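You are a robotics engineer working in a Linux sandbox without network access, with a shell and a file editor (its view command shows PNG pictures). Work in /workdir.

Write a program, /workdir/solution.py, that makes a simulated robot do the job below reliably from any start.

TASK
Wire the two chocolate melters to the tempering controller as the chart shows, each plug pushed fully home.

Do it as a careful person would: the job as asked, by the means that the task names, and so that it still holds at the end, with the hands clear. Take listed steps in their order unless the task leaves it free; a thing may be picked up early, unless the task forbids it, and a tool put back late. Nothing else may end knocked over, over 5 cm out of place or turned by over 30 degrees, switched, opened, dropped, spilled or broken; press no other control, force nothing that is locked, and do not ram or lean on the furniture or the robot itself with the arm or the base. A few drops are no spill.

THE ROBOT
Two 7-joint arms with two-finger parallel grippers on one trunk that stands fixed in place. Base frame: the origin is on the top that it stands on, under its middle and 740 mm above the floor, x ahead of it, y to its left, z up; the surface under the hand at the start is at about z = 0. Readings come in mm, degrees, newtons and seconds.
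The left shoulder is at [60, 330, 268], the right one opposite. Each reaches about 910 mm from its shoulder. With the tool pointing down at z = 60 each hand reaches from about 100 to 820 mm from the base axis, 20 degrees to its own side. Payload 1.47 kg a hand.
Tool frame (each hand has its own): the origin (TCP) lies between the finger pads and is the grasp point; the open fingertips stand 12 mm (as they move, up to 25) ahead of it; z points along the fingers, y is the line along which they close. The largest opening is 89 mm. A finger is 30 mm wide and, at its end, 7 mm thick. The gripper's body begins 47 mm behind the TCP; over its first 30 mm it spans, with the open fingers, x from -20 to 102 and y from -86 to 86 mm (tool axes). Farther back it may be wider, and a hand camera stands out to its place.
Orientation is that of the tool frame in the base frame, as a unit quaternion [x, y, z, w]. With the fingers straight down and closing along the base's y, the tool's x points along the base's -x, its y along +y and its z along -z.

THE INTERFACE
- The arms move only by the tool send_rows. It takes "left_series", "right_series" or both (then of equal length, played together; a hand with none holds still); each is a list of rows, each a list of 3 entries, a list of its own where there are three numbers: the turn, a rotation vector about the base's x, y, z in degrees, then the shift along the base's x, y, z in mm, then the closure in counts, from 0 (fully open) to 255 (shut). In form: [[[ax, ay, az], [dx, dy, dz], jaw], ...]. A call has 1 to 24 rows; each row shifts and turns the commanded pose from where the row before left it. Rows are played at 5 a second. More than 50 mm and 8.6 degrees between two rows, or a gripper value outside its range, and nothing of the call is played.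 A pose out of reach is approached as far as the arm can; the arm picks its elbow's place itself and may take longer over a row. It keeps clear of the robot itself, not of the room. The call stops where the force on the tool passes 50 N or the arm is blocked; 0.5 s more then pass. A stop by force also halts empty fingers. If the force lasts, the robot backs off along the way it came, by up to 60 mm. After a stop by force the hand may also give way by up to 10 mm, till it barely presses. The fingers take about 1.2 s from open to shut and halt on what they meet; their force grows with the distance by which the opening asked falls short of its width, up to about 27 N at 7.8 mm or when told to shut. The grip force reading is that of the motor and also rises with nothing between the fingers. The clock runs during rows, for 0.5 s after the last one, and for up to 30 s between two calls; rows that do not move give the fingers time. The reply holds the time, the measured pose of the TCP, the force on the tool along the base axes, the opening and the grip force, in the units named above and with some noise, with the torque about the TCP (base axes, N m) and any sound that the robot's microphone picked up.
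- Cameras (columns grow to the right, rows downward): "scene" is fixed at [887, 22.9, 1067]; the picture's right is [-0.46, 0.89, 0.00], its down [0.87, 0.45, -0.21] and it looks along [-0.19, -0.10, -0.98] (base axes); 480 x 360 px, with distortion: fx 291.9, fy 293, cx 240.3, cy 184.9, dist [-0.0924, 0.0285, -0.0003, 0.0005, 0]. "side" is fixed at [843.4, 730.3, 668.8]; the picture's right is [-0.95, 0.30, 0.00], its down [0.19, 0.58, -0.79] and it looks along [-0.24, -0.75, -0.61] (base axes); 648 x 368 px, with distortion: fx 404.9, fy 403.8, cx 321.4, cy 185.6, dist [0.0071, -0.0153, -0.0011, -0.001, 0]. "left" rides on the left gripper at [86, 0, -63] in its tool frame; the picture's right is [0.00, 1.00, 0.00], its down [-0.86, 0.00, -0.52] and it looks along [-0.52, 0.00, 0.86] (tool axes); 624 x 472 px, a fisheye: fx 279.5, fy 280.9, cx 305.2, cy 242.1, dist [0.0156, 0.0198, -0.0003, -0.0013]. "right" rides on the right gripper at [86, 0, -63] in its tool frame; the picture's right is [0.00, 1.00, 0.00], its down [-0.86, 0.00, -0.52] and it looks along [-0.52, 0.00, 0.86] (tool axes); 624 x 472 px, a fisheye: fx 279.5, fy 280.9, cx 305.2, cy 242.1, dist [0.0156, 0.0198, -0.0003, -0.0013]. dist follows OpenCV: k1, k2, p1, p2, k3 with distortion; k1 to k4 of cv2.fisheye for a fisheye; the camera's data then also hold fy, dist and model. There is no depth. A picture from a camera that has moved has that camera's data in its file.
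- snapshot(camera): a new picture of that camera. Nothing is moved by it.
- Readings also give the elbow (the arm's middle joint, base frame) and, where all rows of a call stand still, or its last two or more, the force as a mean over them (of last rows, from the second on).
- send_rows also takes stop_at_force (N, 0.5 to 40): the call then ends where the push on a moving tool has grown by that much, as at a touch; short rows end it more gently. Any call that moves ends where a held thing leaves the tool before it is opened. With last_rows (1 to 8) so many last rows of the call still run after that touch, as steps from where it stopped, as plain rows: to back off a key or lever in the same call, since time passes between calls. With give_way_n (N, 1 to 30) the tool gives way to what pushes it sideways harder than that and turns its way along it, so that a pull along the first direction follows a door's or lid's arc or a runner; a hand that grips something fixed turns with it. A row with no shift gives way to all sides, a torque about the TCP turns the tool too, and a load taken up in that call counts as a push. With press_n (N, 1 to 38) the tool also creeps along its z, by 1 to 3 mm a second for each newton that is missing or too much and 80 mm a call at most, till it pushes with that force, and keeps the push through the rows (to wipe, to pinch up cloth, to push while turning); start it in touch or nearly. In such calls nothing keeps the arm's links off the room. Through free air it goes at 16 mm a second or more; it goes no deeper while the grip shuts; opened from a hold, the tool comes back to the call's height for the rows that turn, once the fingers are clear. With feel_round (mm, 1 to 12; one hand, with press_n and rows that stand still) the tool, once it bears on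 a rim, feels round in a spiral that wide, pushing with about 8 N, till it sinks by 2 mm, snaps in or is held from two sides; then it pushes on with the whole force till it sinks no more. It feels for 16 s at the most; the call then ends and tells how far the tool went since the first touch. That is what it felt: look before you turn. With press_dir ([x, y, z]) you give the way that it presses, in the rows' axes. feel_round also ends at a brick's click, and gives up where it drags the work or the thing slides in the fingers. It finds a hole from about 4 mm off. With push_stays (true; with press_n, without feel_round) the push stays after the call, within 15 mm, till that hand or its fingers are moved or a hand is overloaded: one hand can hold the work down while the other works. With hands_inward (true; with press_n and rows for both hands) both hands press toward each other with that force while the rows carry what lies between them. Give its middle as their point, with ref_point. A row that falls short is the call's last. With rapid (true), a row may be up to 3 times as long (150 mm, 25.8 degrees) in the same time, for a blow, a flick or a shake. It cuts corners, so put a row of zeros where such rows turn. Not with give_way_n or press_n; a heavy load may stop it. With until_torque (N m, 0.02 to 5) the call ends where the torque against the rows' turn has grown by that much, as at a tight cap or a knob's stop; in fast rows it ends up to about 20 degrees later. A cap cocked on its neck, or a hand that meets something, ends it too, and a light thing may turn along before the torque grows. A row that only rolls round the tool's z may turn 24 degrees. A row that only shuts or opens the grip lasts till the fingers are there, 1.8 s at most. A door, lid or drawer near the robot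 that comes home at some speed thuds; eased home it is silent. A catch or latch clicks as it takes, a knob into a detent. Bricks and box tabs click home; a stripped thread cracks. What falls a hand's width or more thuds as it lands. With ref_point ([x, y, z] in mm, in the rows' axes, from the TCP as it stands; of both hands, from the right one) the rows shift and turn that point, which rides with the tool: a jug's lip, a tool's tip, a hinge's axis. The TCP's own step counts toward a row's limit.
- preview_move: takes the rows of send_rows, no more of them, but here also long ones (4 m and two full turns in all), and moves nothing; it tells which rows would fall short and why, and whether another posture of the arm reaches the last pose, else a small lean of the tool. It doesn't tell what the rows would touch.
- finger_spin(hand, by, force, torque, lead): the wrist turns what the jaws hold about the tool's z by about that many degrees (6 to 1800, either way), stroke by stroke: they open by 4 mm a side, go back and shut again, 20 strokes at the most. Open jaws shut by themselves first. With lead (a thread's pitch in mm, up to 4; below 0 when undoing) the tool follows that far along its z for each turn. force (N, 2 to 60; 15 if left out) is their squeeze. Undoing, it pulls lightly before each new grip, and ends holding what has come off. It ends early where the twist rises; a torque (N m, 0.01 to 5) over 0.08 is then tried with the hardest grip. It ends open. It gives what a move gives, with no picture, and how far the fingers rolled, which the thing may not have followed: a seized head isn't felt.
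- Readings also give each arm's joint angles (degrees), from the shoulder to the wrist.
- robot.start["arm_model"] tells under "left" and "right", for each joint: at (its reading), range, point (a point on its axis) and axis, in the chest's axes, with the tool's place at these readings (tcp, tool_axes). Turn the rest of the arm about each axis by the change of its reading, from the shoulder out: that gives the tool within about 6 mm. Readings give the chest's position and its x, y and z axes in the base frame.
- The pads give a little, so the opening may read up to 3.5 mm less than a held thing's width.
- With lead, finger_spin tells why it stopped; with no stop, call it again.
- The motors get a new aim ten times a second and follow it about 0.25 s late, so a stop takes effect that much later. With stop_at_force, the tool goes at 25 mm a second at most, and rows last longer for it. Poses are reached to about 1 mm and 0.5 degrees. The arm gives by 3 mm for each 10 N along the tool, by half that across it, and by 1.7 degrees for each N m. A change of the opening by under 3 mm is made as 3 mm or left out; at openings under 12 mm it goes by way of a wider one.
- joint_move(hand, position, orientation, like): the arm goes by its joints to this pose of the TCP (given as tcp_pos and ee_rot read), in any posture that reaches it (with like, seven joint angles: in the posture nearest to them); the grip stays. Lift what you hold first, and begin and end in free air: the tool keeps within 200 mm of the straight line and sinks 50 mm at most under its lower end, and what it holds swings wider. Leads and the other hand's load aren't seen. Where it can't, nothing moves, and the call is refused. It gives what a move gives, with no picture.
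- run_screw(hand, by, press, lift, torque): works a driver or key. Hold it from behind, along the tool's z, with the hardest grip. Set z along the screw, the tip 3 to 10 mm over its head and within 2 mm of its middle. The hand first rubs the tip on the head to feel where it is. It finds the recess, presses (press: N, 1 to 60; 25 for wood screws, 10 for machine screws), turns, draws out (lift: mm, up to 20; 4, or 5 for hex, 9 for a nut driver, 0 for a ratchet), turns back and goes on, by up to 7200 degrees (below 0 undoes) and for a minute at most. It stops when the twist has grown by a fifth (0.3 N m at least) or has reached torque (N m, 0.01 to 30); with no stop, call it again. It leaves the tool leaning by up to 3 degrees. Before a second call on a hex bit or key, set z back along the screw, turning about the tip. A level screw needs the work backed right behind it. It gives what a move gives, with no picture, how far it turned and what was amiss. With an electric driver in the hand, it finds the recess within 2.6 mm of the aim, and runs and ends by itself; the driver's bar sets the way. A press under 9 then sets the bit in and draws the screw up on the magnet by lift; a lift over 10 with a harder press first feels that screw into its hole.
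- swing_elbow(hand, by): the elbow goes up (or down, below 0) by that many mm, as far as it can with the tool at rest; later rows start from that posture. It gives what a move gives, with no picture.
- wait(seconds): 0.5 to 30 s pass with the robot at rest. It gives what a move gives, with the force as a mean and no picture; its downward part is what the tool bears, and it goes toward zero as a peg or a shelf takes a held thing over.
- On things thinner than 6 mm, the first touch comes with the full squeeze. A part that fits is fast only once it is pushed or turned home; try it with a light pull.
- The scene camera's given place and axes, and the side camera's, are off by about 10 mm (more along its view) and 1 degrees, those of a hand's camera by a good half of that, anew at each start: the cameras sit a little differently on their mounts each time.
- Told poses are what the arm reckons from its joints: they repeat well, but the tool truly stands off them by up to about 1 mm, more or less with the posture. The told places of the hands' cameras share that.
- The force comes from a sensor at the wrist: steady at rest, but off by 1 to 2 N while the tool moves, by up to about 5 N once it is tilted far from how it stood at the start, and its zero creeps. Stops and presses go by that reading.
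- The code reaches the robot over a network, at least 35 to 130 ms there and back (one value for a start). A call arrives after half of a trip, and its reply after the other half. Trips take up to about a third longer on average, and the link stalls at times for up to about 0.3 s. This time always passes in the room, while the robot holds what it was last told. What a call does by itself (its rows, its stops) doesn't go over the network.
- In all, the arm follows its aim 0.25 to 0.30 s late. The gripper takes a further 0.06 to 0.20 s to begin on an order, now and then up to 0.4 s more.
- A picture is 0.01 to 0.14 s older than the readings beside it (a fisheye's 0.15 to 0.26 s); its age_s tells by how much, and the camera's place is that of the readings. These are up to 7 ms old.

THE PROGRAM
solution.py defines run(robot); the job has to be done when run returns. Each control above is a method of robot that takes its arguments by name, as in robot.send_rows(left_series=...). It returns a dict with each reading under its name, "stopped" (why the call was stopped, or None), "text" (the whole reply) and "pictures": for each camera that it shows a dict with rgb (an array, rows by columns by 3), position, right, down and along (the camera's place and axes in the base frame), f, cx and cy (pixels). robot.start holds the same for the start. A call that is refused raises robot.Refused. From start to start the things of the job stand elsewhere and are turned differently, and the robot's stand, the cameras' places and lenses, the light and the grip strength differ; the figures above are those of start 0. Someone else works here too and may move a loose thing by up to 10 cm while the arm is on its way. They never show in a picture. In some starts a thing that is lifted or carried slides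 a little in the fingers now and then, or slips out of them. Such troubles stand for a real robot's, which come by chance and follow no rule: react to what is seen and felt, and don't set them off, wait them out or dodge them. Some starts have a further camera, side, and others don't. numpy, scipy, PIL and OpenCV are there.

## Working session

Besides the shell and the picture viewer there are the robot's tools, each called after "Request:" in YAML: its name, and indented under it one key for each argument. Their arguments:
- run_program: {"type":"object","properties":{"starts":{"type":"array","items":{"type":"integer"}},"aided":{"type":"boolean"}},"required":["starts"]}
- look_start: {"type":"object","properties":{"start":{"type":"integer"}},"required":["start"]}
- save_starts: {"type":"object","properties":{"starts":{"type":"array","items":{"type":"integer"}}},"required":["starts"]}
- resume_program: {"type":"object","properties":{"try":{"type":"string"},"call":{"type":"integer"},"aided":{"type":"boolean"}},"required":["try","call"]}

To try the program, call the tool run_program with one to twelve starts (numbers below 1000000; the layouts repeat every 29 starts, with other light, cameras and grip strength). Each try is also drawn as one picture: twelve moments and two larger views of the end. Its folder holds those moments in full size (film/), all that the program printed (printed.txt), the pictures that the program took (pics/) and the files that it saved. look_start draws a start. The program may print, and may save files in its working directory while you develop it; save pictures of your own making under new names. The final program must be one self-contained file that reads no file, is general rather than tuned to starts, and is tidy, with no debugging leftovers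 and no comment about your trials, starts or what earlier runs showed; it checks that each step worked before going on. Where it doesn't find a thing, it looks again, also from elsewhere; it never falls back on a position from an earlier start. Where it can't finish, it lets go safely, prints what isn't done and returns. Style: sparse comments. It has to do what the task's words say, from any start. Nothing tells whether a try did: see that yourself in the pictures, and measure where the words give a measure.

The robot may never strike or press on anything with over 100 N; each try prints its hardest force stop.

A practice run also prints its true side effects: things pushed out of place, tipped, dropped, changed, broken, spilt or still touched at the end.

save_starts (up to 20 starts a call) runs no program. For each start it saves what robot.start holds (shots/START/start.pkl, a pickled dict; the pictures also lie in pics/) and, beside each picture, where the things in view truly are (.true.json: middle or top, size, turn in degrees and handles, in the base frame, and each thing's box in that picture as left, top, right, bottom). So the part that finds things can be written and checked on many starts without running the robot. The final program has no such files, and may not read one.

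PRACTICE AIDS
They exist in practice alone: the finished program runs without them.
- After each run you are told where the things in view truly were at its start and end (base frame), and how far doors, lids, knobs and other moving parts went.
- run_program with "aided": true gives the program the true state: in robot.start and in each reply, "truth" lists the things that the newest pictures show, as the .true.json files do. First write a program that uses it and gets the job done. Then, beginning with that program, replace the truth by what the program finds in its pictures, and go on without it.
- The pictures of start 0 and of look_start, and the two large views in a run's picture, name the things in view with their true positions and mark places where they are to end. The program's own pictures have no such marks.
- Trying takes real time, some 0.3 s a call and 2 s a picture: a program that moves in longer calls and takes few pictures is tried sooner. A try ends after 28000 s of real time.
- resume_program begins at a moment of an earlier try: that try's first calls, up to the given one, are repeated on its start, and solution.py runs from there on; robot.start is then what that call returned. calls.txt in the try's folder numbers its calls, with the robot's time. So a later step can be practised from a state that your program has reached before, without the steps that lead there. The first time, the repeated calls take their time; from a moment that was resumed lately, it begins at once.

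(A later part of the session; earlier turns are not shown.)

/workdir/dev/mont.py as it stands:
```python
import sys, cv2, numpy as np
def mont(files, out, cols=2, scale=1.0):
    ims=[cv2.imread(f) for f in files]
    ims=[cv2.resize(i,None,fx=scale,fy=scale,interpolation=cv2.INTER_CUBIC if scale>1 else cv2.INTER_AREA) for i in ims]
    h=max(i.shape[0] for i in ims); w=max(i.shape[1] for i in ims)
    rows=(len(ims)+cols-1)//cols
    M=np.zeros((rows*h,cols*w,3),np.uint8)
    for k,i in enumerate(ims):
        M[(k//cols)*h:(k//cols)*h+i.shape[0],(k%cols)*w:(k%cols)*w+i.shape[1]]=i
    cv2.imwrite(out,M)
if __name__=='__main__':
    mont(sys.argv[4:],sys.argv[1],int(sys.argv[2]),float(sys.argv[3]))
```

View /workdir/tmp/m.png

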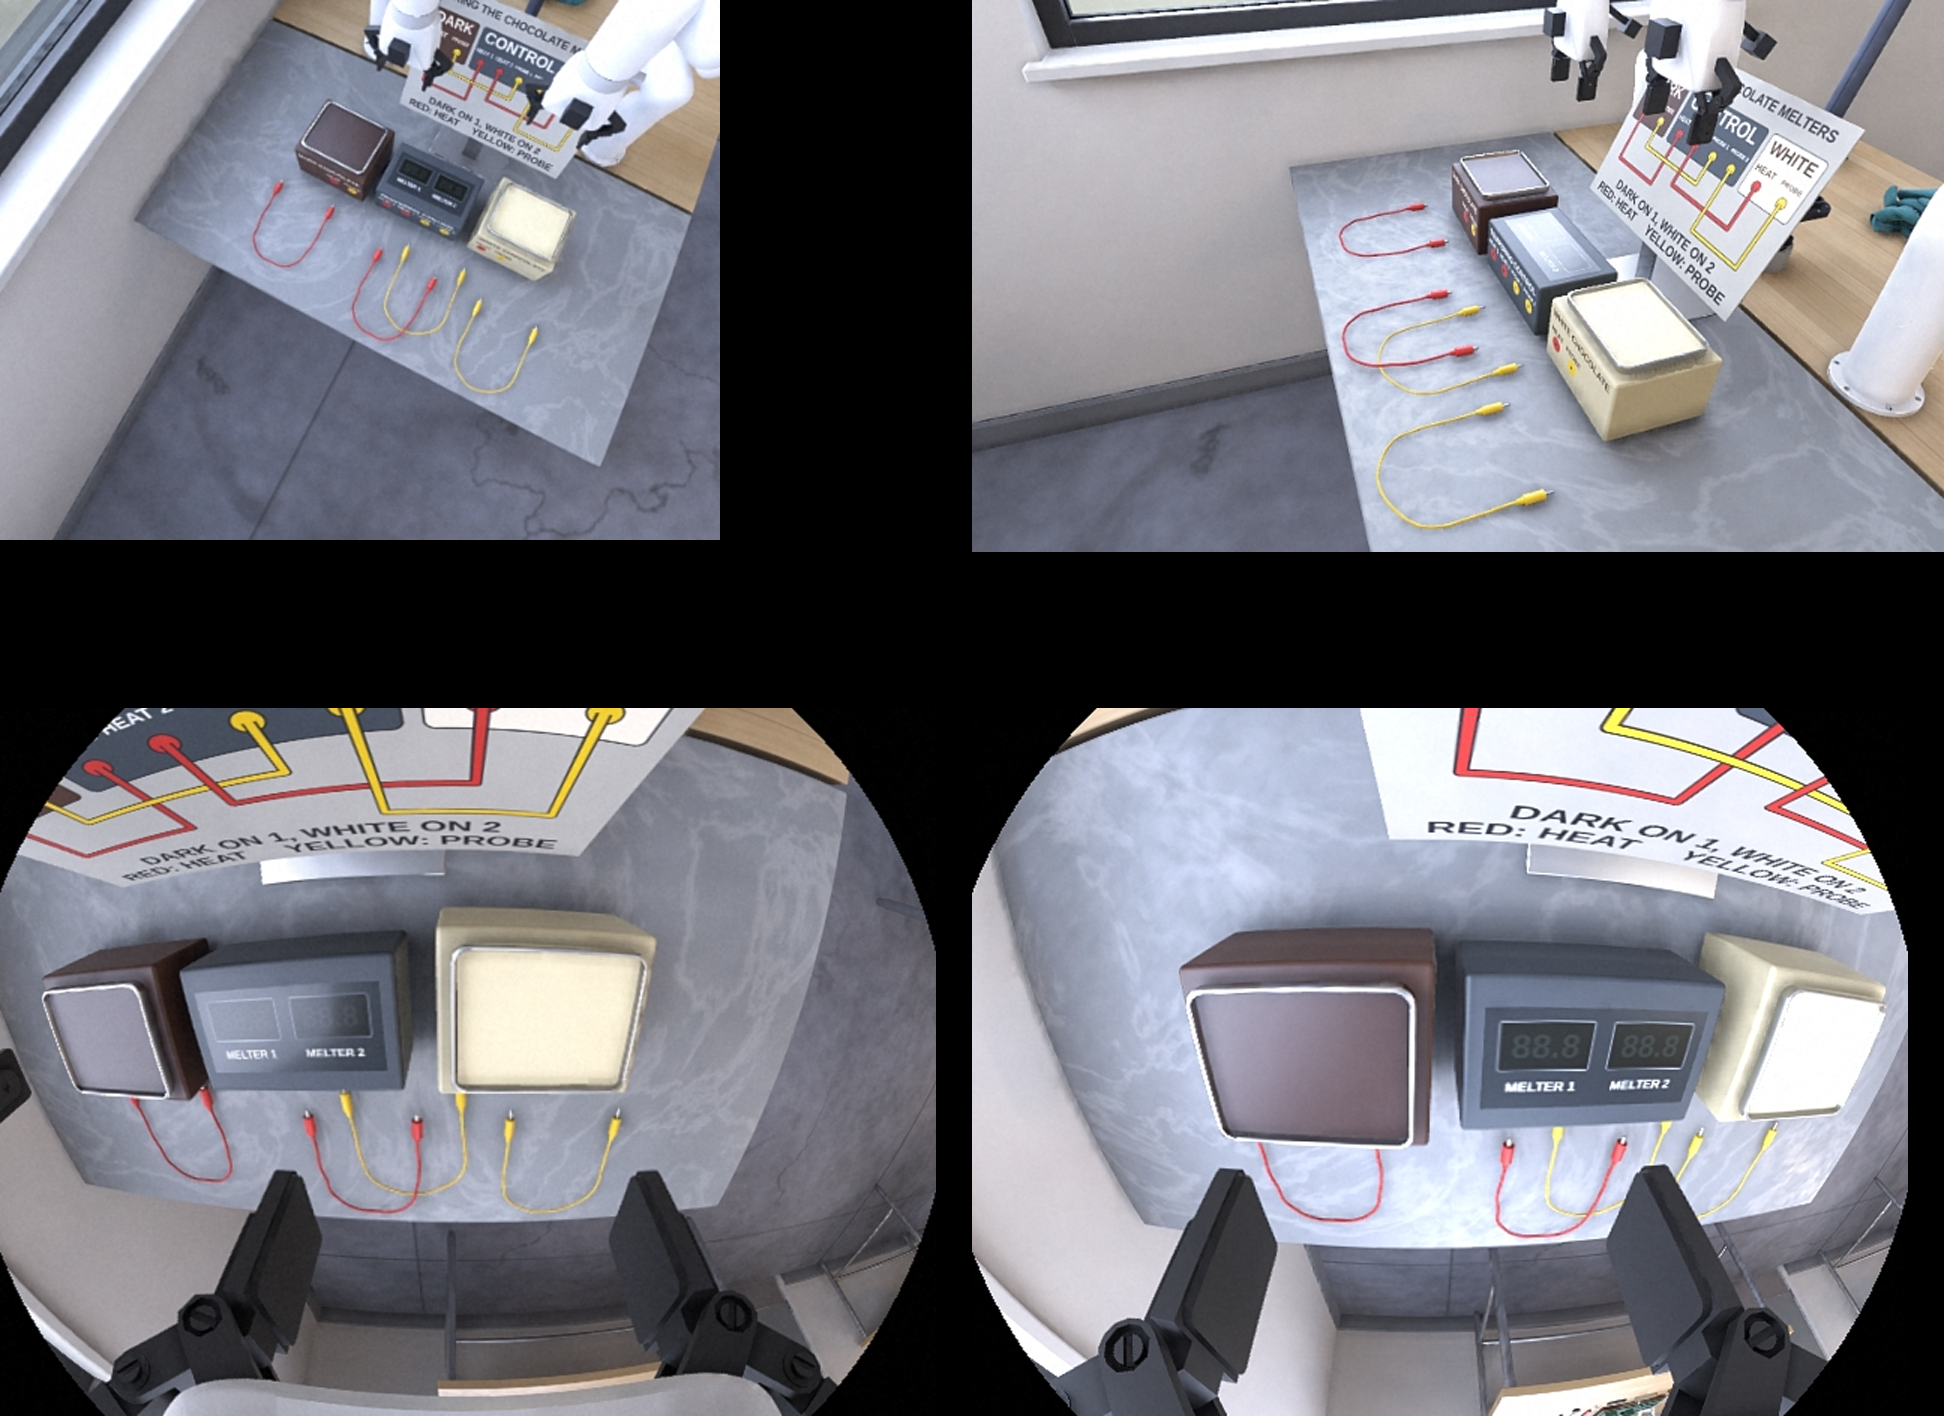

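```bash
cd /workdir; python3 - <<'E'
import json,pickle
for s in range(29):
    t=json.load(open(f'/workdir/shots/{s}/pics/000_scene.true.json'))['things']
    st=pickle.load(open(f'/workdir/shots/{s}/start.pkl','rb'))
    print(s,'cams',list(st['pictures']), st['left_tcp_pos'],st['right_tcp_pos'],st['chest position'],st['chest axes'][0], st['pictures']['scene']['position'])
    print('   ',' | '.join(f"{x['name'][:5]} {[int(v) for v in x['centre']]} {x['yaw']:.0f} {[int(v) for v in x['size']]}" for x in t if 'plug' not in x['name'] and 'lead' not in x['name']))
    print('   ',' | '.join(f"{x['name'][:1]} {[int(v) for v in x['centre']]} {x['yaw']:.0f}" for x in t if 'plug' in x['name']))
E
python3 dev/mont.py tmp/m.png 4 1 shots/{1,2,3,4,5,6,7,8,9,10,11,12}/pics/000_scene.png
```

```text
0 cams ['scene', 'right', 'left', 'side'] [367.2, 135.5, 381.6] [356.5, -162.8, 325.9] [0.2, 0.0, 268.0] [1.0, 0.0004, 0.0] [ 887.    22.9 1067. ]
    wirin [235, 20, 190] 90 [420, 142, 379] | brown [434, -258, 65] 88 [190, 160, 129] | tempe [436, -29, 52] 91 [220, 140, 103] | cream [420, 210, 65] 90 [190, 160, 129]
    r [621, -69, 8] 89 | r [625, 81, 7] 88 | y [621, 204, 6] 90 | y [621, 354, 6] 90 | r [582, -377, 8] 91 | r [580, -227, 8] 91 | y [581, -11, 6] 94 | y [571, 138, 6] 94
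1 cams ['scene', 'right', 'left', 'side'] [376.6, 106.6, 344.1] [409.9, -215.9, 319.4] [0.0, 0.2, 268.1] [1.0, 0.0004, 0.0] [ 899.4  -49.2 1421.8]
    wirin [245, 34, 190] 88 [420, 142, 379] | brown [420, -260, 65] 90 [190, 160, 129] | cream [434, 203, 65] 91 [190, 160, 129] | tempe [411, -23, 52] 89 [220, 140, 103]
    r [591, -185, 8] 79 | r [623, -38, 7] 78 | y [731, 199, 6] 112 | y [676, 336, 6] 112 | r [541, -435, 8] 75 | r [579, -290, 8] 75 | y [539, -89, 6] 62 | y [610, 43, 6] 62
2 cams ['scene', 'right', 'left', 'side'] [364.2, 144.3, 356.5] [359.6, -155.2, 331.2] [-0.2, -0.0, 268.1] [1.0, 0.0, 0.0] [ 920.7   76.7 1089.9]
    wirin [274, -125, 190] 88 [420, 142, 379] | brown [485, -268, 65] 100 [190, 160, 129] | cream [475, 225, 65] 85 [190, 160, 129] | tempe [480, -25, 52] 90 [220, 140, 103]
    r [732, -172, 8] 121 | r [656, -42, 8] 117 | y [655, 207, 6] 70 | y [722, 339, 6] 62 | r [631, -301, 8] 88 | r [638, -151, 8] 89 | y [630, 10, 6] 94 | y [623, 160, 6] 91
3 cams ['scene', 'right', 'left', 'side'] [385.9, 66.6, 330.3] [403.3, -226.4, 286.3] [0.0, 0.1, 268.1] [1.0, 0.0004, 0.0] [ 936.2 -158.6 1079. ]
    wirin [279, -163, 190] 86 [420, 142, 379] | tempe [476, -124, 52] 95 [220, 140, 103] | brown [474, -355, 65] 85 [190, 160, 129] | cream [470, 110, 65] 90 [190, 160, 129]
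    r [643, -176, 8] 97 | r [624, -27, 8] 96 | y [654, 140, 6] 125 | y [567, 262, 6] 125 | r [652, -542, 8] 105 | r [613, -397, 8] 105 | y [658, -62, 6] 85 | y [671, 87, 6] 85
4 cams ['scene', 'right', 'left', 'side'] [403.2, 227.9, 292.4] [383.7, -75.8, 387.2] [-0.1, 0.1, 268.0] [1.0, 0.0004, 0.0] [ 765.   233.2 1086.6]
    wirin [238, 118, 190] 90 [420, 142, 379] | cream [420, 310, 65] 90 [190, 160, 129] | tempe [430, 75, 52] 90 [220, 140, 103] | brown [431, -174, 65] 96 [190, 160, 129]
    r [561, -84, 8] 69 | r [625, 52, 7] 66 | y [553, 194, 6] 66 | y [615, 331, 6] 65 | r [675, -290, 8] 118 | r [609, -156, 8] 120 | y [645, 121, 6] 105 | y [604, 266, 6] 105
5 cams ['scene', 'right', 'left', 'side'] [355.7, 163.7, 352.1] [364.9, -142.3, 371.7] [-0.1, 0.0, 267.9] [1.0, 0.0, 0.0] [ 952.4    7.8 1047.3]
    wirin [231, 13, 190] 93 [420, 142, 379] | cream [438, 206, 65] 94 [190, 160, 129] | brown [431, -280, 65] 99 [190, 160, 129] | tempe [449, -37, 52] 95 [220, 140, 103]
    r [665, -223, 8] 121 | r [587, -95, 8] 121 | y [578, 231, 6] 70 | y [660, 354, 6] 57 | r [514, -422, 8] 61 | r [587, -291, 8] 61 | y [607, -14, 6] 102 | y [588, 136, 6] 109
6 cams ['scene', 'right', 'left', 'side'] [417.9, 198.5, 287.7] [367.9, -133.2, 382.7] [0.1, 0.1, 267.9] [1.0, 0.0, 0.0] [ 796.6  -28.7 1110.5]
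    cream [433, 217, 65] 83 [190, 160, 129] | wirin [252, -18, 190] 91 [420, 142, 379] | tempe [436, -19, 52] 90 [220, 140, 103] | brown [444, -250, 65] 87 [190, 160, 129]
    r [649, -204, 8] 90 | r [650, -54, 8] 90 | y [577, 243, 6] 100 | y [551, 390, 6] 100 | r [513, -445, 8] 66 | r [574, -308, 8] 66 | y [552, -45, 6] 82 | y [573, 102, 6] 82
7 cams ['scene', 'right', 'left', 'side'] [361.9, 149.6, 369.7] [359.7, -155.1, 391.6] [0.0, -0.1, 267.9] [1.0, 0.0, 0.0] [ 976.1  -24.5 1032.8]
    wirin [229, -26, 190] 88 [420, 142, 379] | cream [442, 226, 65] 78 [190, 160, 129] | brown [425, -261, 65] 94 [190, 160, 129] | tempe [441, -15, 52] 92 [220, 140, 103]
    r [610, -203, 8] 68 | r [666, -64, 8] 68 | y [606, 248, 6] 59 | y [688, 372, 6] 54 | r [624, -432, 8] 116 | r [559, -297, 8] 116 | y [634, 4, 6] 109 | y [597, 148, 6] 108
8 cams ['scene', 'right', 'left', 'side'] [376.7, 107.4, 299.9] [398.0, -236.7, 334.0] [0.0, -0.0, 268.0] [1.0, 0.0004, 0.0] [1104.8  787.7  347.8]
    wirin [291, -15, 190] 94 [420, 142, 379] | cream [493, 156, 65] 87 [190, 160, 129] | brown [484, -303, 65] 95 [190, 160, 129] | tempe [480, -75, 52] 90 [220, 140, 103]
    r [679, -158, 8] 81 | r [702, -10, 8] 80 | y [651, 200, 6] 96 | y [636, 349, 6] 96 | r [647, -380, 8] 89 | r [649, -230, 8] 89 | y [723, -96, 6] 124 | y [666, 64, 6] 122
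9 cams ['scene', 'right', 'left', 'side'] [380.5, 263.9, 381.1] [384.5, -73.7, 334.4] [-0.1, 0.1, 268.0] [1.0, 0.0, 0.0] [885.7 906.9 354. ]
    wirin [243, 88, 190] 90 [420, 142, 379] | brown [441, -163, 65] 95 [190, 160, 129] | tempe [434, 79, 52] 93 [220, 140, 103] | cream [417, 316, 65] 89 [190, 160, 129]
    r [618, -77, 8] 112 | r [561, 62, 8] 112 | y [626, 190, 6] 78 | y [658, 337, 6] 78 | r [609, -281, 8] 98 | r [588, -132, 8] 98 | y [629, 98, 6] 85 | y [642, 247, 6] 85
10 cams ['scene', 'right', 'left', 'side'] [363.4, 145.8, 358.0] [375.3, -111.3, 368.4] [0.1, 0.1, 268.2] [1.0, 0.0004, 0.0] [ 962.1   51.3 1044.7]
    wirin [245, 23, 190] 93 [420, 142, 379] | brown [424, -210, 65] 91 [190, 160, 129] | cream [454, 279, 65] 79 [190, 160, 129] | tempe [439, 20, 52] 96 [220, 140, 103]
    r [611, -176, 8] 88 | r [615, -26, 8] 88 | y [654, 267, 6] 98 | y [633, 415, 6] 98 | r [673, -382, 8] 101 | r [645, -235, 8] 101 | y [664, 79, 6] 112 | y [607, 218, 6] 112
11 cams ['scene', 'right', 'left', 'side'] [374.0, 115.4, 315.9] [340.6, -193.2, 382.3] [-0.0, -0.0, 268.0] [1.0, 0.0004, 0.0] [ 842.1  176.  1048.1]
    wirin [234, 46, 190] 92 [420, 142, 379] | cream [445, 202, 65] 92 [190, 160, 129] | tempe [445, -31, 52] 95 [220, 140, 103] | brown [420, -260, 65] 90 [190, 160, 129]
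    r [567, -179, 8] 63 | r [634, -45, 8] 63 | y [679, 196, 6] 128 | y [587, 315, 6] 128 | r [661, -370, 8] 55 | r [747, -248, 8] 55 | y [609, 70, 6] 102 | y [578, 216, 6] 102
12 cams ['scene', 'right', 'left', 'side'] [351.0, 173.6, 385.1] [410.5, -214.3, 310.2] [-0.3, 0.1, 267.9] [1.0, 0.0004, 0.0] [ 793.5   59.6 1070.6]
    brown [432, -266, 65] 95 [190, 160, 129] | wirin [242, -63, 190] 90 [420, 142, 379] | tempe [413, -29, 52] 93 [220, 140, 103] | cream [457, 209, 65] 82 [190, 160, 129]
    r [648, -216, 8] 122 | r [562, -94, 8] 119 | y [724, 93, 6] 98 | y [706, 239, 6] 97 | r [672, -299, 8] 105 | r [634, -154, 7] 103 | y [596, 8, 6] 80 | y [645, 149, 6] 71
13 cams ['scene', 'right', 'left', 'side'] [421.0, 192.0, 289.9] [429.1, -173.1, 295.2] [-0.0, -0.0, 267.9] [1.0, 0.0004, 0.0] [ 961.4  151.8 1062. ]
    cream [459, 206, 65] 91 [190, 160, 129] | brown [432, -267, 65] 93 [190, 160, 129] | wirin [249, -33, 190] 90 [420, 142, 379] | tempe [459, -36, 52] 90 [220, 140, 103]
    r [666, -114, 8] 90 | r [672, 37, 7] 90 | y [618, 243, 6] 86 | y [628, 392, 6] 86 | r [623, -331, 8] 106 | r [582, -187, 8] 106 | y [673, -11, 6] 103 | y [632, 134, 6] 106
14 cams ['scene', 'right', 'left', 'side'] [438.8, 229.4, 294.4] [367.2, -135.1, 335.8] [-0.2, -0.1, 268.1] [1.0, 0.0004, 0.0] [ 760.9 -118.9 1118.6]
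    wirin [256, -28, 190] 92 [420, 142, 379] | cream [442, 256, 65] 96 [190, 160, 129] | brown [455, -211, 65] 88 [190, 160, 129] | tempe [431, 18, 52] 93 [220, 140, 103]
    r [650, -17, 8] 106 | r [609, 127, 8] 106 | y [681, 159, 6] 55 | y [768, 282, 6] 55 | r [568, -390, 8] 74 | r [609, -246, 8] 74 | y [599, 69, 6] 74 | y [640, 213, 6] 74
15 cams ['scene', 'right', 'left', 'side'] [354.7, 165.7, 369.3] [377.2, -104.9, 373.5] [0.1, -0.1, 267.9] [1.0, 0.0, 0.0] [ 921.5  212.4 1052.1]
    wirin [237, 50, 190] 87 [420, 142, 379] | brown [444, -162, 65] 95 [190, 160, 129] | tempe [455, 69, 52] 92 [220, 140, 103] | cream [438, 310, 65] 88 [190, 160, 129]
    r [685, -84, 8] 119 | r [612, 46, 7] 119 | y [611, 314, 6] 106 | y [570, 458, 6] 106 | r [669, -296, 8] 97 | r [652, -147, 8] 97 | y [600, -15, 6] 89 | y [602, 135, 6] 89
16 cams ['scene', 'right', 'left', 'side'] [376.7, 107.5, 335.2] [364.4, -142.7, 328.3] [-0.0, 0.1, 268.0] [1.0, 0.0004, 0.0] [ 975.9    5.2 1042.6]
    wirin [235, -92, 190] 91 [420, 142, 379] | brown [450, -257, 65] 84 [190, 160, 129] | cream [434, 229, 65] 83 [190, 160, 129] | tempe [430, -25, 52] 90 [220, 140, 103]
    r [604, -71, 8] 105 | r [564, 74, 8] 105 | y [692, 193, 6] 118 | y [621, 325, 6] 118 | r [681, -299, 8] 116 | r [614, -165, 8] 116 | y [656, -18, 6] 104 | y [619, 127, 6] 104
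17 cams ['scene', 'right', 'left', 'side'] [353.3, 168.9, 334.7] [353.0, -168.6, 352.8] [0.1, 0.1, 267.9] [1.0, 0.0, 0.0] [1158.7  776.6  361.8]
    wirin [289, 32, 190] 94 [420, 142, 379] | brown [478, -203, 65] 94 [190, 160, 129] | cream [506, 270, 65] 81 [190, 160, 129] | tempe [481, 32, 52] 94 [220, 140, 103]
    r [681, -148, 8] 109 | r [637, -6, 8] 107 | y [751, 156, 6] 120 | y [677, 287, 6] 120 | r [609, -249, 8] 86 | r [622, -99, 8] 87 | y [657, 53, 6] 96 | y [642, 202, 6] 96
18 cams ['scene', 'right', 'left', 'side'] [363.0, 146.8, 322.5] [337.6, -198.4, 392.1] [-0.2, 0.1, 268.2] [1.0, 0.0004, 0.0] [ 816.  -253.4 1105. ]
    wirin [229, 88, 190] 88 [420, 142, 379] | cream [434, 202, 65] 87 [190, 160, 129] | tempe [456, -31, 52] 86 [220, 140, 103] | brown [430, -264, 65] 87 [190, 160, 129]
    r [634, -217, 8] 105 | r [594, -72, 8] 105 | y [704, 99, 6] 103 | y [671, 244, 6] 103 | r [516, -454, 8] 56 | r [600, -330, 8] 56 | y [658, 4, 6] 97 | y [639, 153, 6] 97
19 cams ['scene', 'right', 'left', 'side'] [377.8, 102.7, 368.9] [412.0, -210.3, 307.2] [0.2, -0.1, 268.0] [1.0, 0.0004, 0.0] [898.6 779.7 382.9]
    brown [423, -317, 65] 90 [190, 160, 129] | wirin [232, -65, 190] 93 [420, 142, 379] | tempe [427, -80, 52] 89 [220, 140, 103] | cream [428, 159, 65] 88 [190, 160, 129]
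    r [653, -160, 8] 93 | r [647, -10, 8] 92 | y [580, 151, 6] 100 | y [555, 299, 6] 100 | r [716, -406, 8] 127 | r [626, -286, 8] 127 | y [555, -68, 6] 71 | y [603, 74, 6] 71
20 cams ['scene', 'right', 'left', 'side'] [362.1, 591.7, 327.0] [356.6, -162.7, 384.0] [0.1, -0.0, 268.0] [1.0, 0.0, 0.0] [ 739.1  156.4 1175.8]
    wirin [174, 5, 190] 127 [420, 142, 379] | brown [504, -252, 65] 73 [190, 160, 129] | tempe [485, -21, 52] 91 [220, 140, 103]
    r [669, -208, 8] 90 | r [670, -58, 8] 90 | y [784, 199, 6] 128 | y [692, 317, 6] 128 | r [649, -421, 8] 91 | r [646, -271, 8] 91 | y [683, -17, 6] 79 | y [712, 130, 6] 79
21 cams ['scene', 'right', 'left', 'side'] [382.5, 83.6, 349.4] [323.2, -632.1, 311.8] [-0.3, 0.1, 268.1] [1.0, 0.0004, 0.0] [1054.  -134.2 1533.3]
    wirin [280, 2, 190] 90 [420, 142, 379] | cream [470, 160, 65] 90 [190, 160, 129] | tempe [483, -72, 52] 85 [220, 140, 103]
    r [679, -243, 8] 109 | r [631, -101, 8] 109 | y [674, 171, 6] 73 | y [714, 316, 6] 73 | r [709, -435, 8] 70 | r [759, -294, 8] 70 | y [703, -32, 6] 125 | y [617, 90, 6] 125
22 cams ['scene', 'right', 'left', 'side'] [402.1, 280.6, 342.9] [383.7, -77.8, 343.0] [-0.0, -0.0, 268.1] [1.0, 0.0004, 0.0] [1011.8  870.8  334.6]
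    wirin [232, 18, 190] 92 [420, 142, 379] | cream [448, 334, 65] 77 [190, 160, 129] | brown [419, -155, 65] 90 [190, 160, 129] | tempe [448, 91, 52] 84 [220, 140, 103]
    r [586, -109, 8] 70 | r [636, 32, 8] 70 | y [721, 301, 6] 110 | y [670, 440, 6] 110 | r [475, -366, 8] 61 | r [549, -236, 8] 61 | y [654, 105, 6] 114 | y [593, 241, 6] 114
23 cams ['scene', 'right', 'left', 'side'] [368.9, 131.9, 340.6] [412.8, -210.4, 287.9] [-0.1, 0.0, 267.9] [1.0, 0.0004, 0.0] [ 762.9  -36.1 1106.4]
    wirin [245, 67, 190] 91 [420, 142, 379] | brown [447, -259, 65] 86 [190, 160, 129] | cream [449, 207, 65] 88 [190, 160, 129] | tempe [447, -25, 52] 88 [220, 140, 103]
    r [604, -227, 8] 81 | r [629, -80, 8] 82 | y [673, 217, 6] 88 | y [677, 365, 6] 88 | r [666, -280, 8] 97 | r [651, -132, 7] 100 | y [635, -4, 6] 94 | y [624, 145, 6] 94
24 cams ['scene', 'right', 'left', 'side'] [376.0, 109.6, 300.9] [430.0, -171.8, 294.6] [-0.0, 0.1, 268.1] [1.0, 0.0004, 0.0] [ 8.9120e+02 -6.0000e-01  1.0684e+03]
    wirin [235, -125, 190] 88 [420, 142, 379] | brown [425, -262, 65] 86 [190, 160, 129] | cream [435, 218, 65] 81 [190, 160, 129] | tempe [449, -27, 52] 85 [220, 140, 103]
    r [621, -215, 8] 80 | r [647, -67, 8] 80 | y [619, 220, 6] 99 | y [595, 368, 6] 99 | r [558, -405, 8] 81 | r [581, -257, 8] 81 | y [583, 0, 6] 75 | y [622, 145, 6] 75
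25 cams ['scene', 'right', 'left', 'side'] [419.9, 195.6, 285.0] [379.2, -97.3, 290.2] [-0.1, -0.0, 267.9] [1.0, 0.0004, 0.0] [-71.8  11.9 795.8]
    wirin [242, 27, 190] 92 [420, 142, 379] | brown [429, -156, 65] 98 [190, 160, 129] | cream [442, 321, 65] 77 [190, 160, 129] | tempe [430, 75, 52] 90 [220, 140, 103]
    r [553, 8, 8] 79 | r [581, 156, 8] 79 | y [591, 336, 6] 92 | y [586, 485, 6] 92 | r [741, -182, 8] 128 | r [650, -63, 8] 128 | y [599, 62, 6] 91 | y [597, 212, 6] 91
26 cams ['scene', 'right', 'left', 'side'] [379.3, 97.4, 366.8] [328.8, -212.9, 381.4] [-0.0, -0.1, 268.2] [1.0, 0.0004, 0.0] [ 923.5  129.8 1068.8]
    wirin [227, -92, 190] 90 [420, 142, 379] | cream [426, 168, 65] 84 [190, 160, 129] | brown [419, -314, 65] 91 [190, 160, 129] | tempe [450, -72, 52] 91 [220, 140, 103]
    r [698, -221, 8] 119 | r [626, -89, 8] 118 | y [600, 176, 6] 98 | y [580, 325, 6] 98 | r [629, -367, 8] 106 | r [588, -223, 8] 106 | y [624, -22, 6] 93 | y [617, 128, 6] 93
27 cams ['scene', 'right', 'left', 'side'] [351.3, 173.5, 356.8] [365.3, -139.6, 388.9] [0.2, 0.0, 268.1] [1.0, 0.0, 0.0] [1038.6  158.1 1363. ]
    wirin [234, -8, 190] 91 [420, 142, 379] | cream [461, 200, 65] 91 [190, 160, 129] | brown [420, -260, 65] 90 [190, 160, 129] | tempe [439, -27, 52] 89 [220, 140, 103]
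    r [612, -224, 8] 81 | r [636, -76, 8] 81 | y [616, 198, 6] 67 | y [677, 333, 6] 66 | r [637, -370, 8] 55 | r [723, -247, 8] 55 | y [643, -4, 6] 109 | y [594, 138, 6] 109
28 cams ['scene', 'right', 'left', 'side'] [434.8, 157.9, 300.0] [349.9, -176.2, 370.2] [0.1, -0.1, 268.1] [1.0, 0.0, 0.0] [ 813.1 -107.7 1088.5]
    cream [431, 207, 65] 96 [190, 160, 129] | wirin [251, -38, 190] 90 [420, 142, 379] | tempe [420, -27, 52] 91 [220, 140, 103] | brown [435, -263, 65] 92 [190, 160, 129]
    r [623, -219, 8] 93 | r [618, -69, 8] 94 | y [628, 198, 6] 77 | y [662, 344, 6] 77 | r [709, -267, 8] 136 | r [608, -160, 7] 132 | y [578, -22, 6] 58 | y [658, 104, 6] 58
```

View /workdir/tmp/m.png

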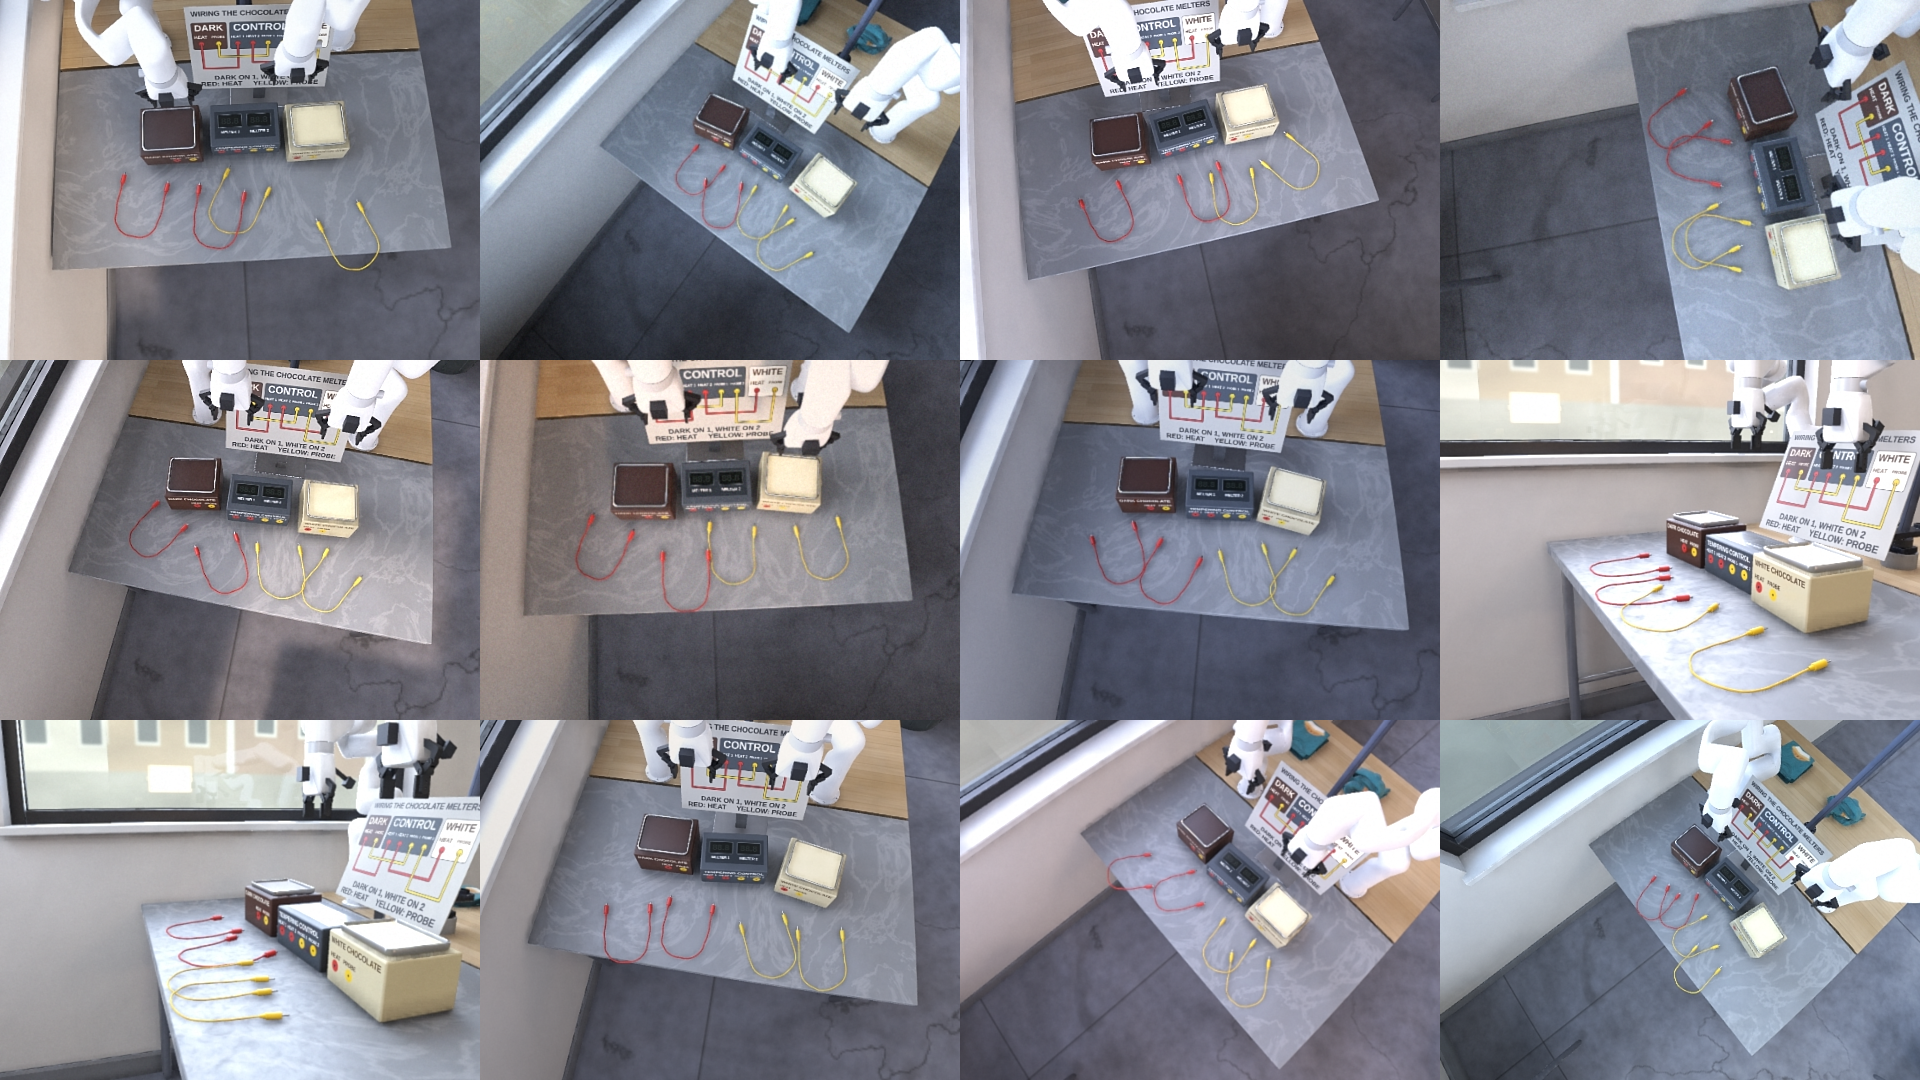

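```bash
cd /workdir; python3 dev/mont.py tmp/m.png 4 1 shots/{13,14,15,16,17,18,19,20,21,22,23,24,25,26,27,28}/pics/000_scene.png; python3 dev/mont.py tmp/m2.png 5 0.6 shots/{1,2,3,4,5,6,7,8,9,10,11,12,13,14,15,16,17,18,19,20,21,22,23,24,25,26,27,28}/pics/000_side.png
```

```text
(no output)
```

View /workdir/tmp/m.png

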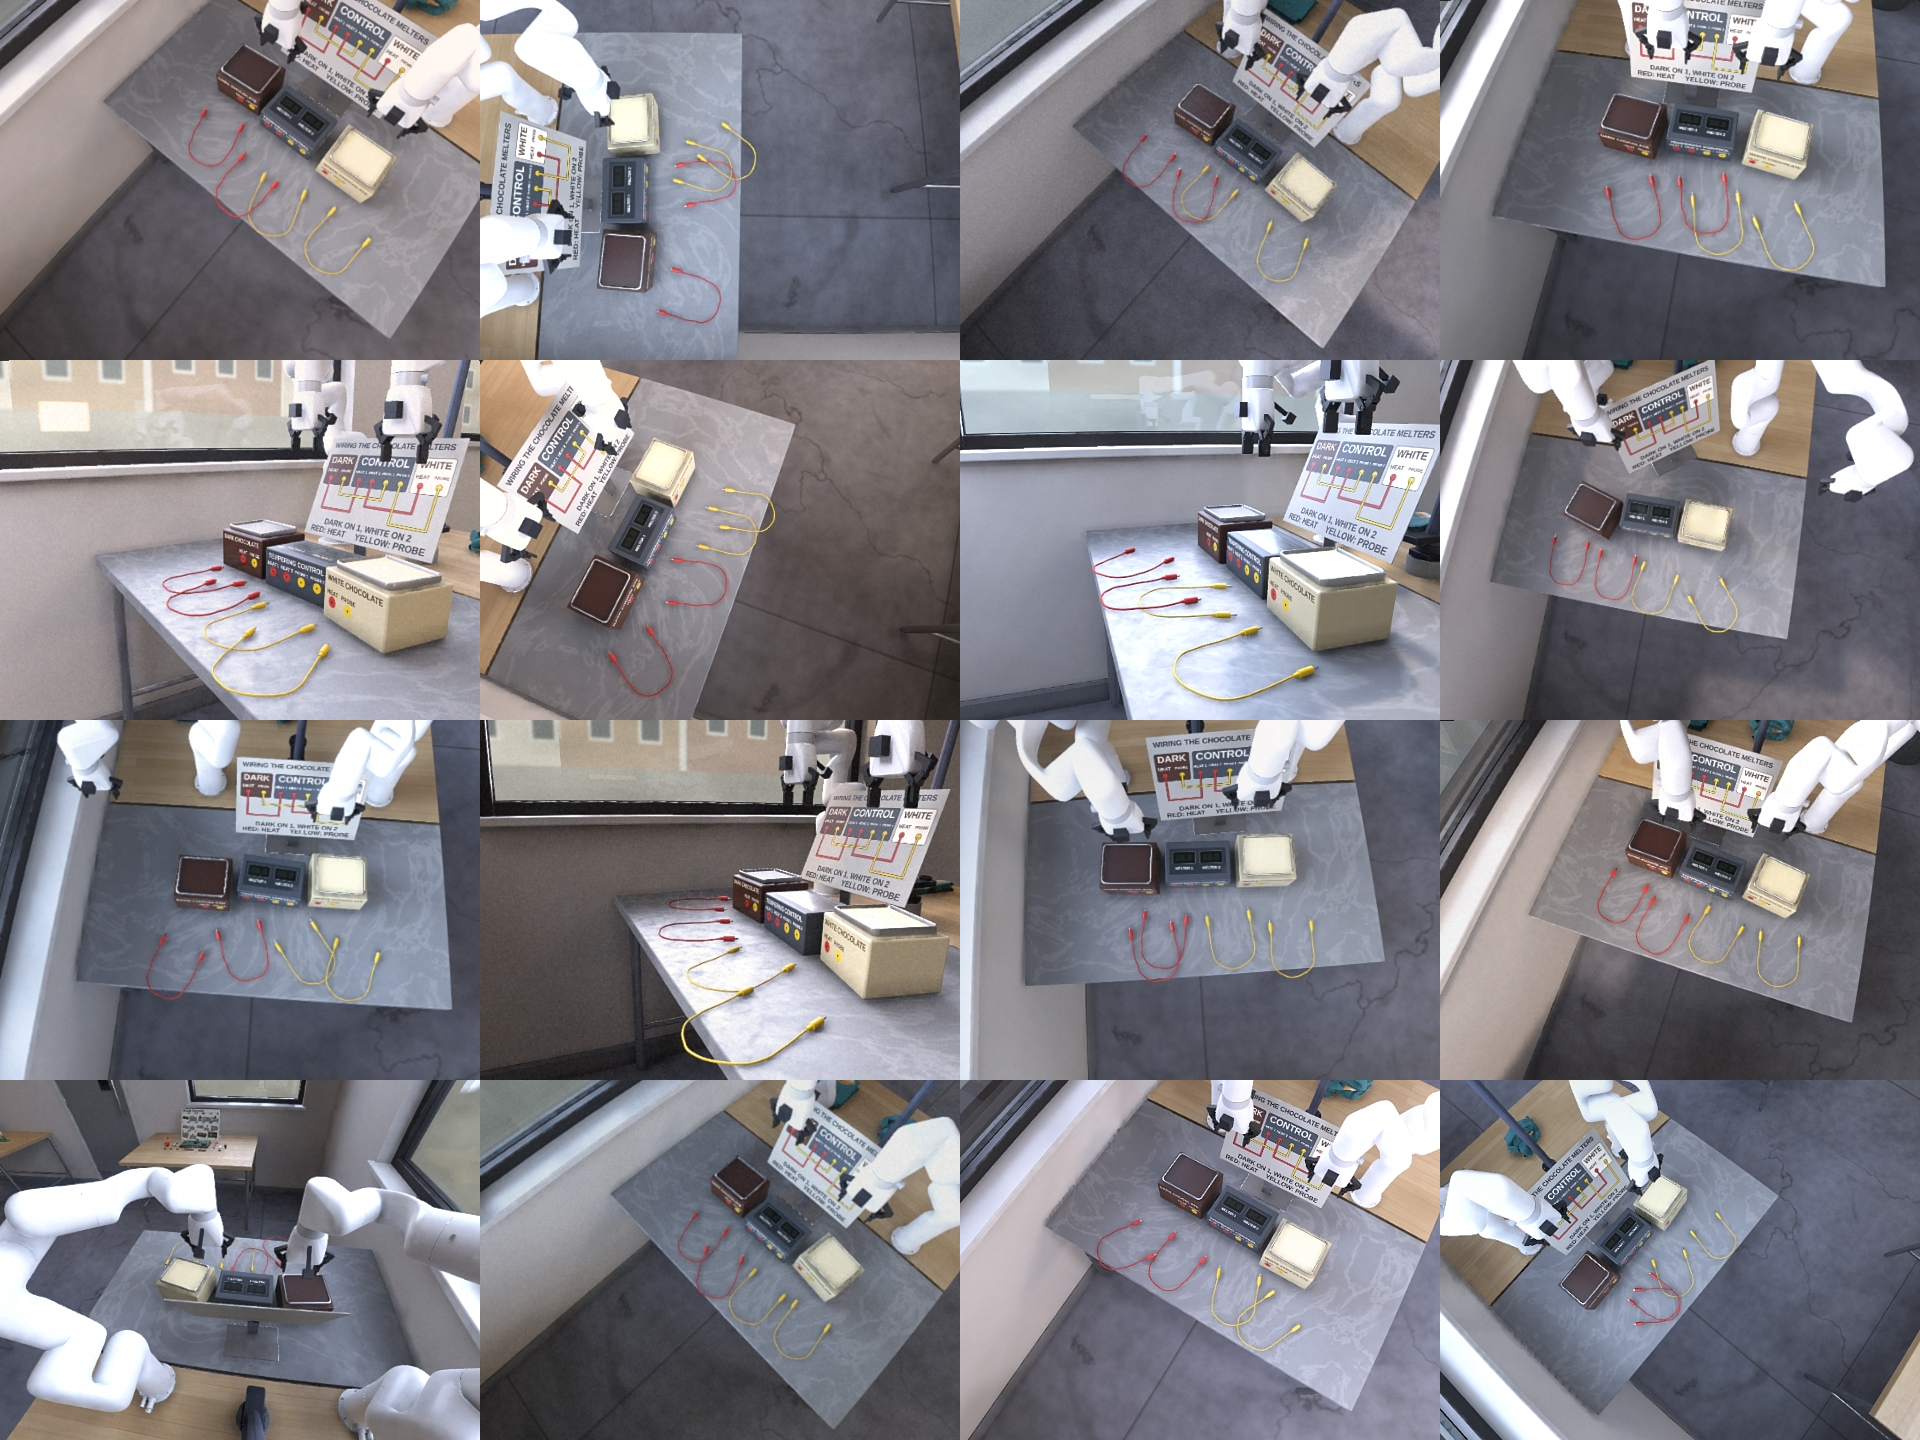

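View /workdir/tmp/m2.png

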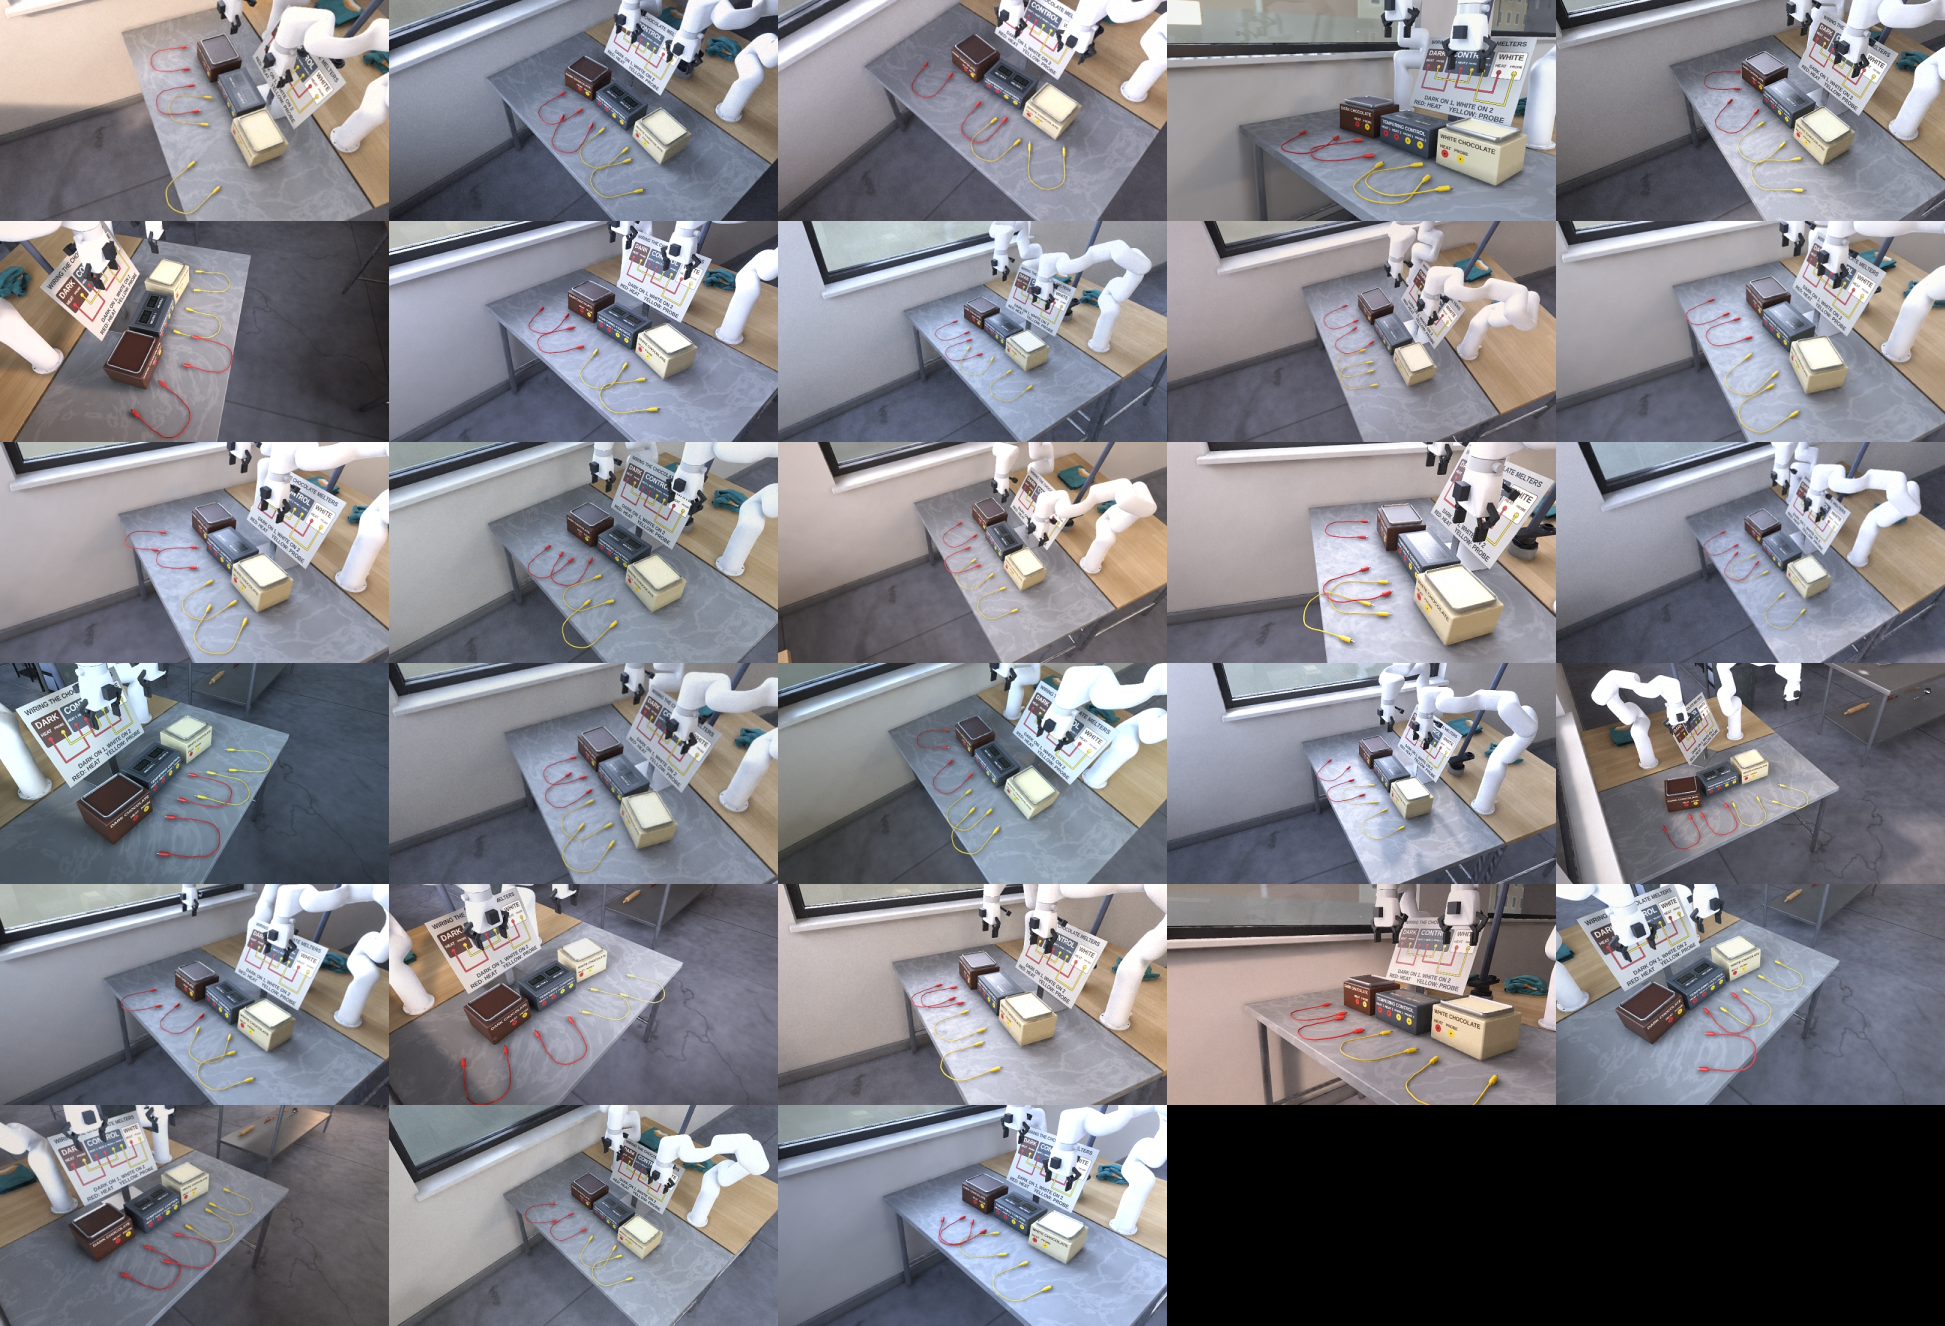

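```bash
cd /workdir; cat > solution.py <<'E'
import numpy as np, pickle
from scipy.spatial.transform import Rotation as Rot

def R_down(yaw, pitch=0):
    # yaw: heading of the tool's x in the base frame
    return Rot.from_euler('z', yaw, degrees=True)*Rot.from_euler('y', pitch, degrees=True)*Rot.from_euler('x', 180, degrees=True)

def run(robot):
    st={'r':robot.start}; log=[]
    def rec(tag,r):
        log.append((tag,r))
        print(tag,'t',r.get('time_s'),'stopped',r.get('stopped'),'pics',list(r.get('pictures',{})))
    def pose(h): return np.array(st['r'][h+'_tcp_pos']), Rot.from_quat(st['r'][h+'_ee_rot'])
    def go(h,p,turn=None,R=None,jaw=0,**k):
        p0,R0=pose(h)
        rv=np.array(turn,float) if turn is not None else (np.zeros(3) if R is None else (R*R0.inv()).as_rotvec(degrees=True))
        d=np.array(p)-p0
        n=int(max(1,np.ceil(np.linalg.norm(d)/40),np.ceil(np.linalg.norm(rv)/8.3)))
        rows=[[list(rv/n),list(d/n),jaw]]*n
        pv=robot.preview_move(**{h+'_series':rows})
        print('PREVIEW',pv['text'],[k for k in pv])
        r=robot.send_rows(**{h+'_series':rows},**k); st['r']=r
        rec('go',r); print('   ',p,r[h+'_tcp_pos'],r[h+'_ee_rot'],r[h+'_joint angles'],r[h+'_elbow'],r[h+'_wrist_force'],r[h+'_width'])
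        return r
    def snap(c):
        r=robot.snapshot(camera=c); rec('snap '+c,r); return r
    r=go('right',[560,-260,330]); print(r['text'])
    go('right',[620,-260,300],turn=[0,0,-180])
    r=snap('right'); print(r['text'], list(r))
    go('left',[560,260,330])
    go('left',[620,260,300],turn=[0,0,180])
    snap('left'); snap('side')
    go('right',[620,-200,120]); snap('right')
    go('right',[570,-200,70],jaw=170); snap('right'); snap('side')
    go('right',[560,-30,70],jaw=170); snap('right'); snap('side')
    go('right',[660,-30,70],jaw=170); snap('right')
    go('right',[660,-69,50],jaw=170); snap('right'); snap('left')
    go('right',[620,-260,300],jaw=255); snap('right')
    go('left',[560,180,70],jaw=170); snap('left'); snap('side')
    go('left',[660,204,50],jaw=170); snap('left')
    go('left',[620,260,300],jaw=200)
    pickle.dump(log,open('log.pkl','wb'))
E
```

```text
(no output)
```

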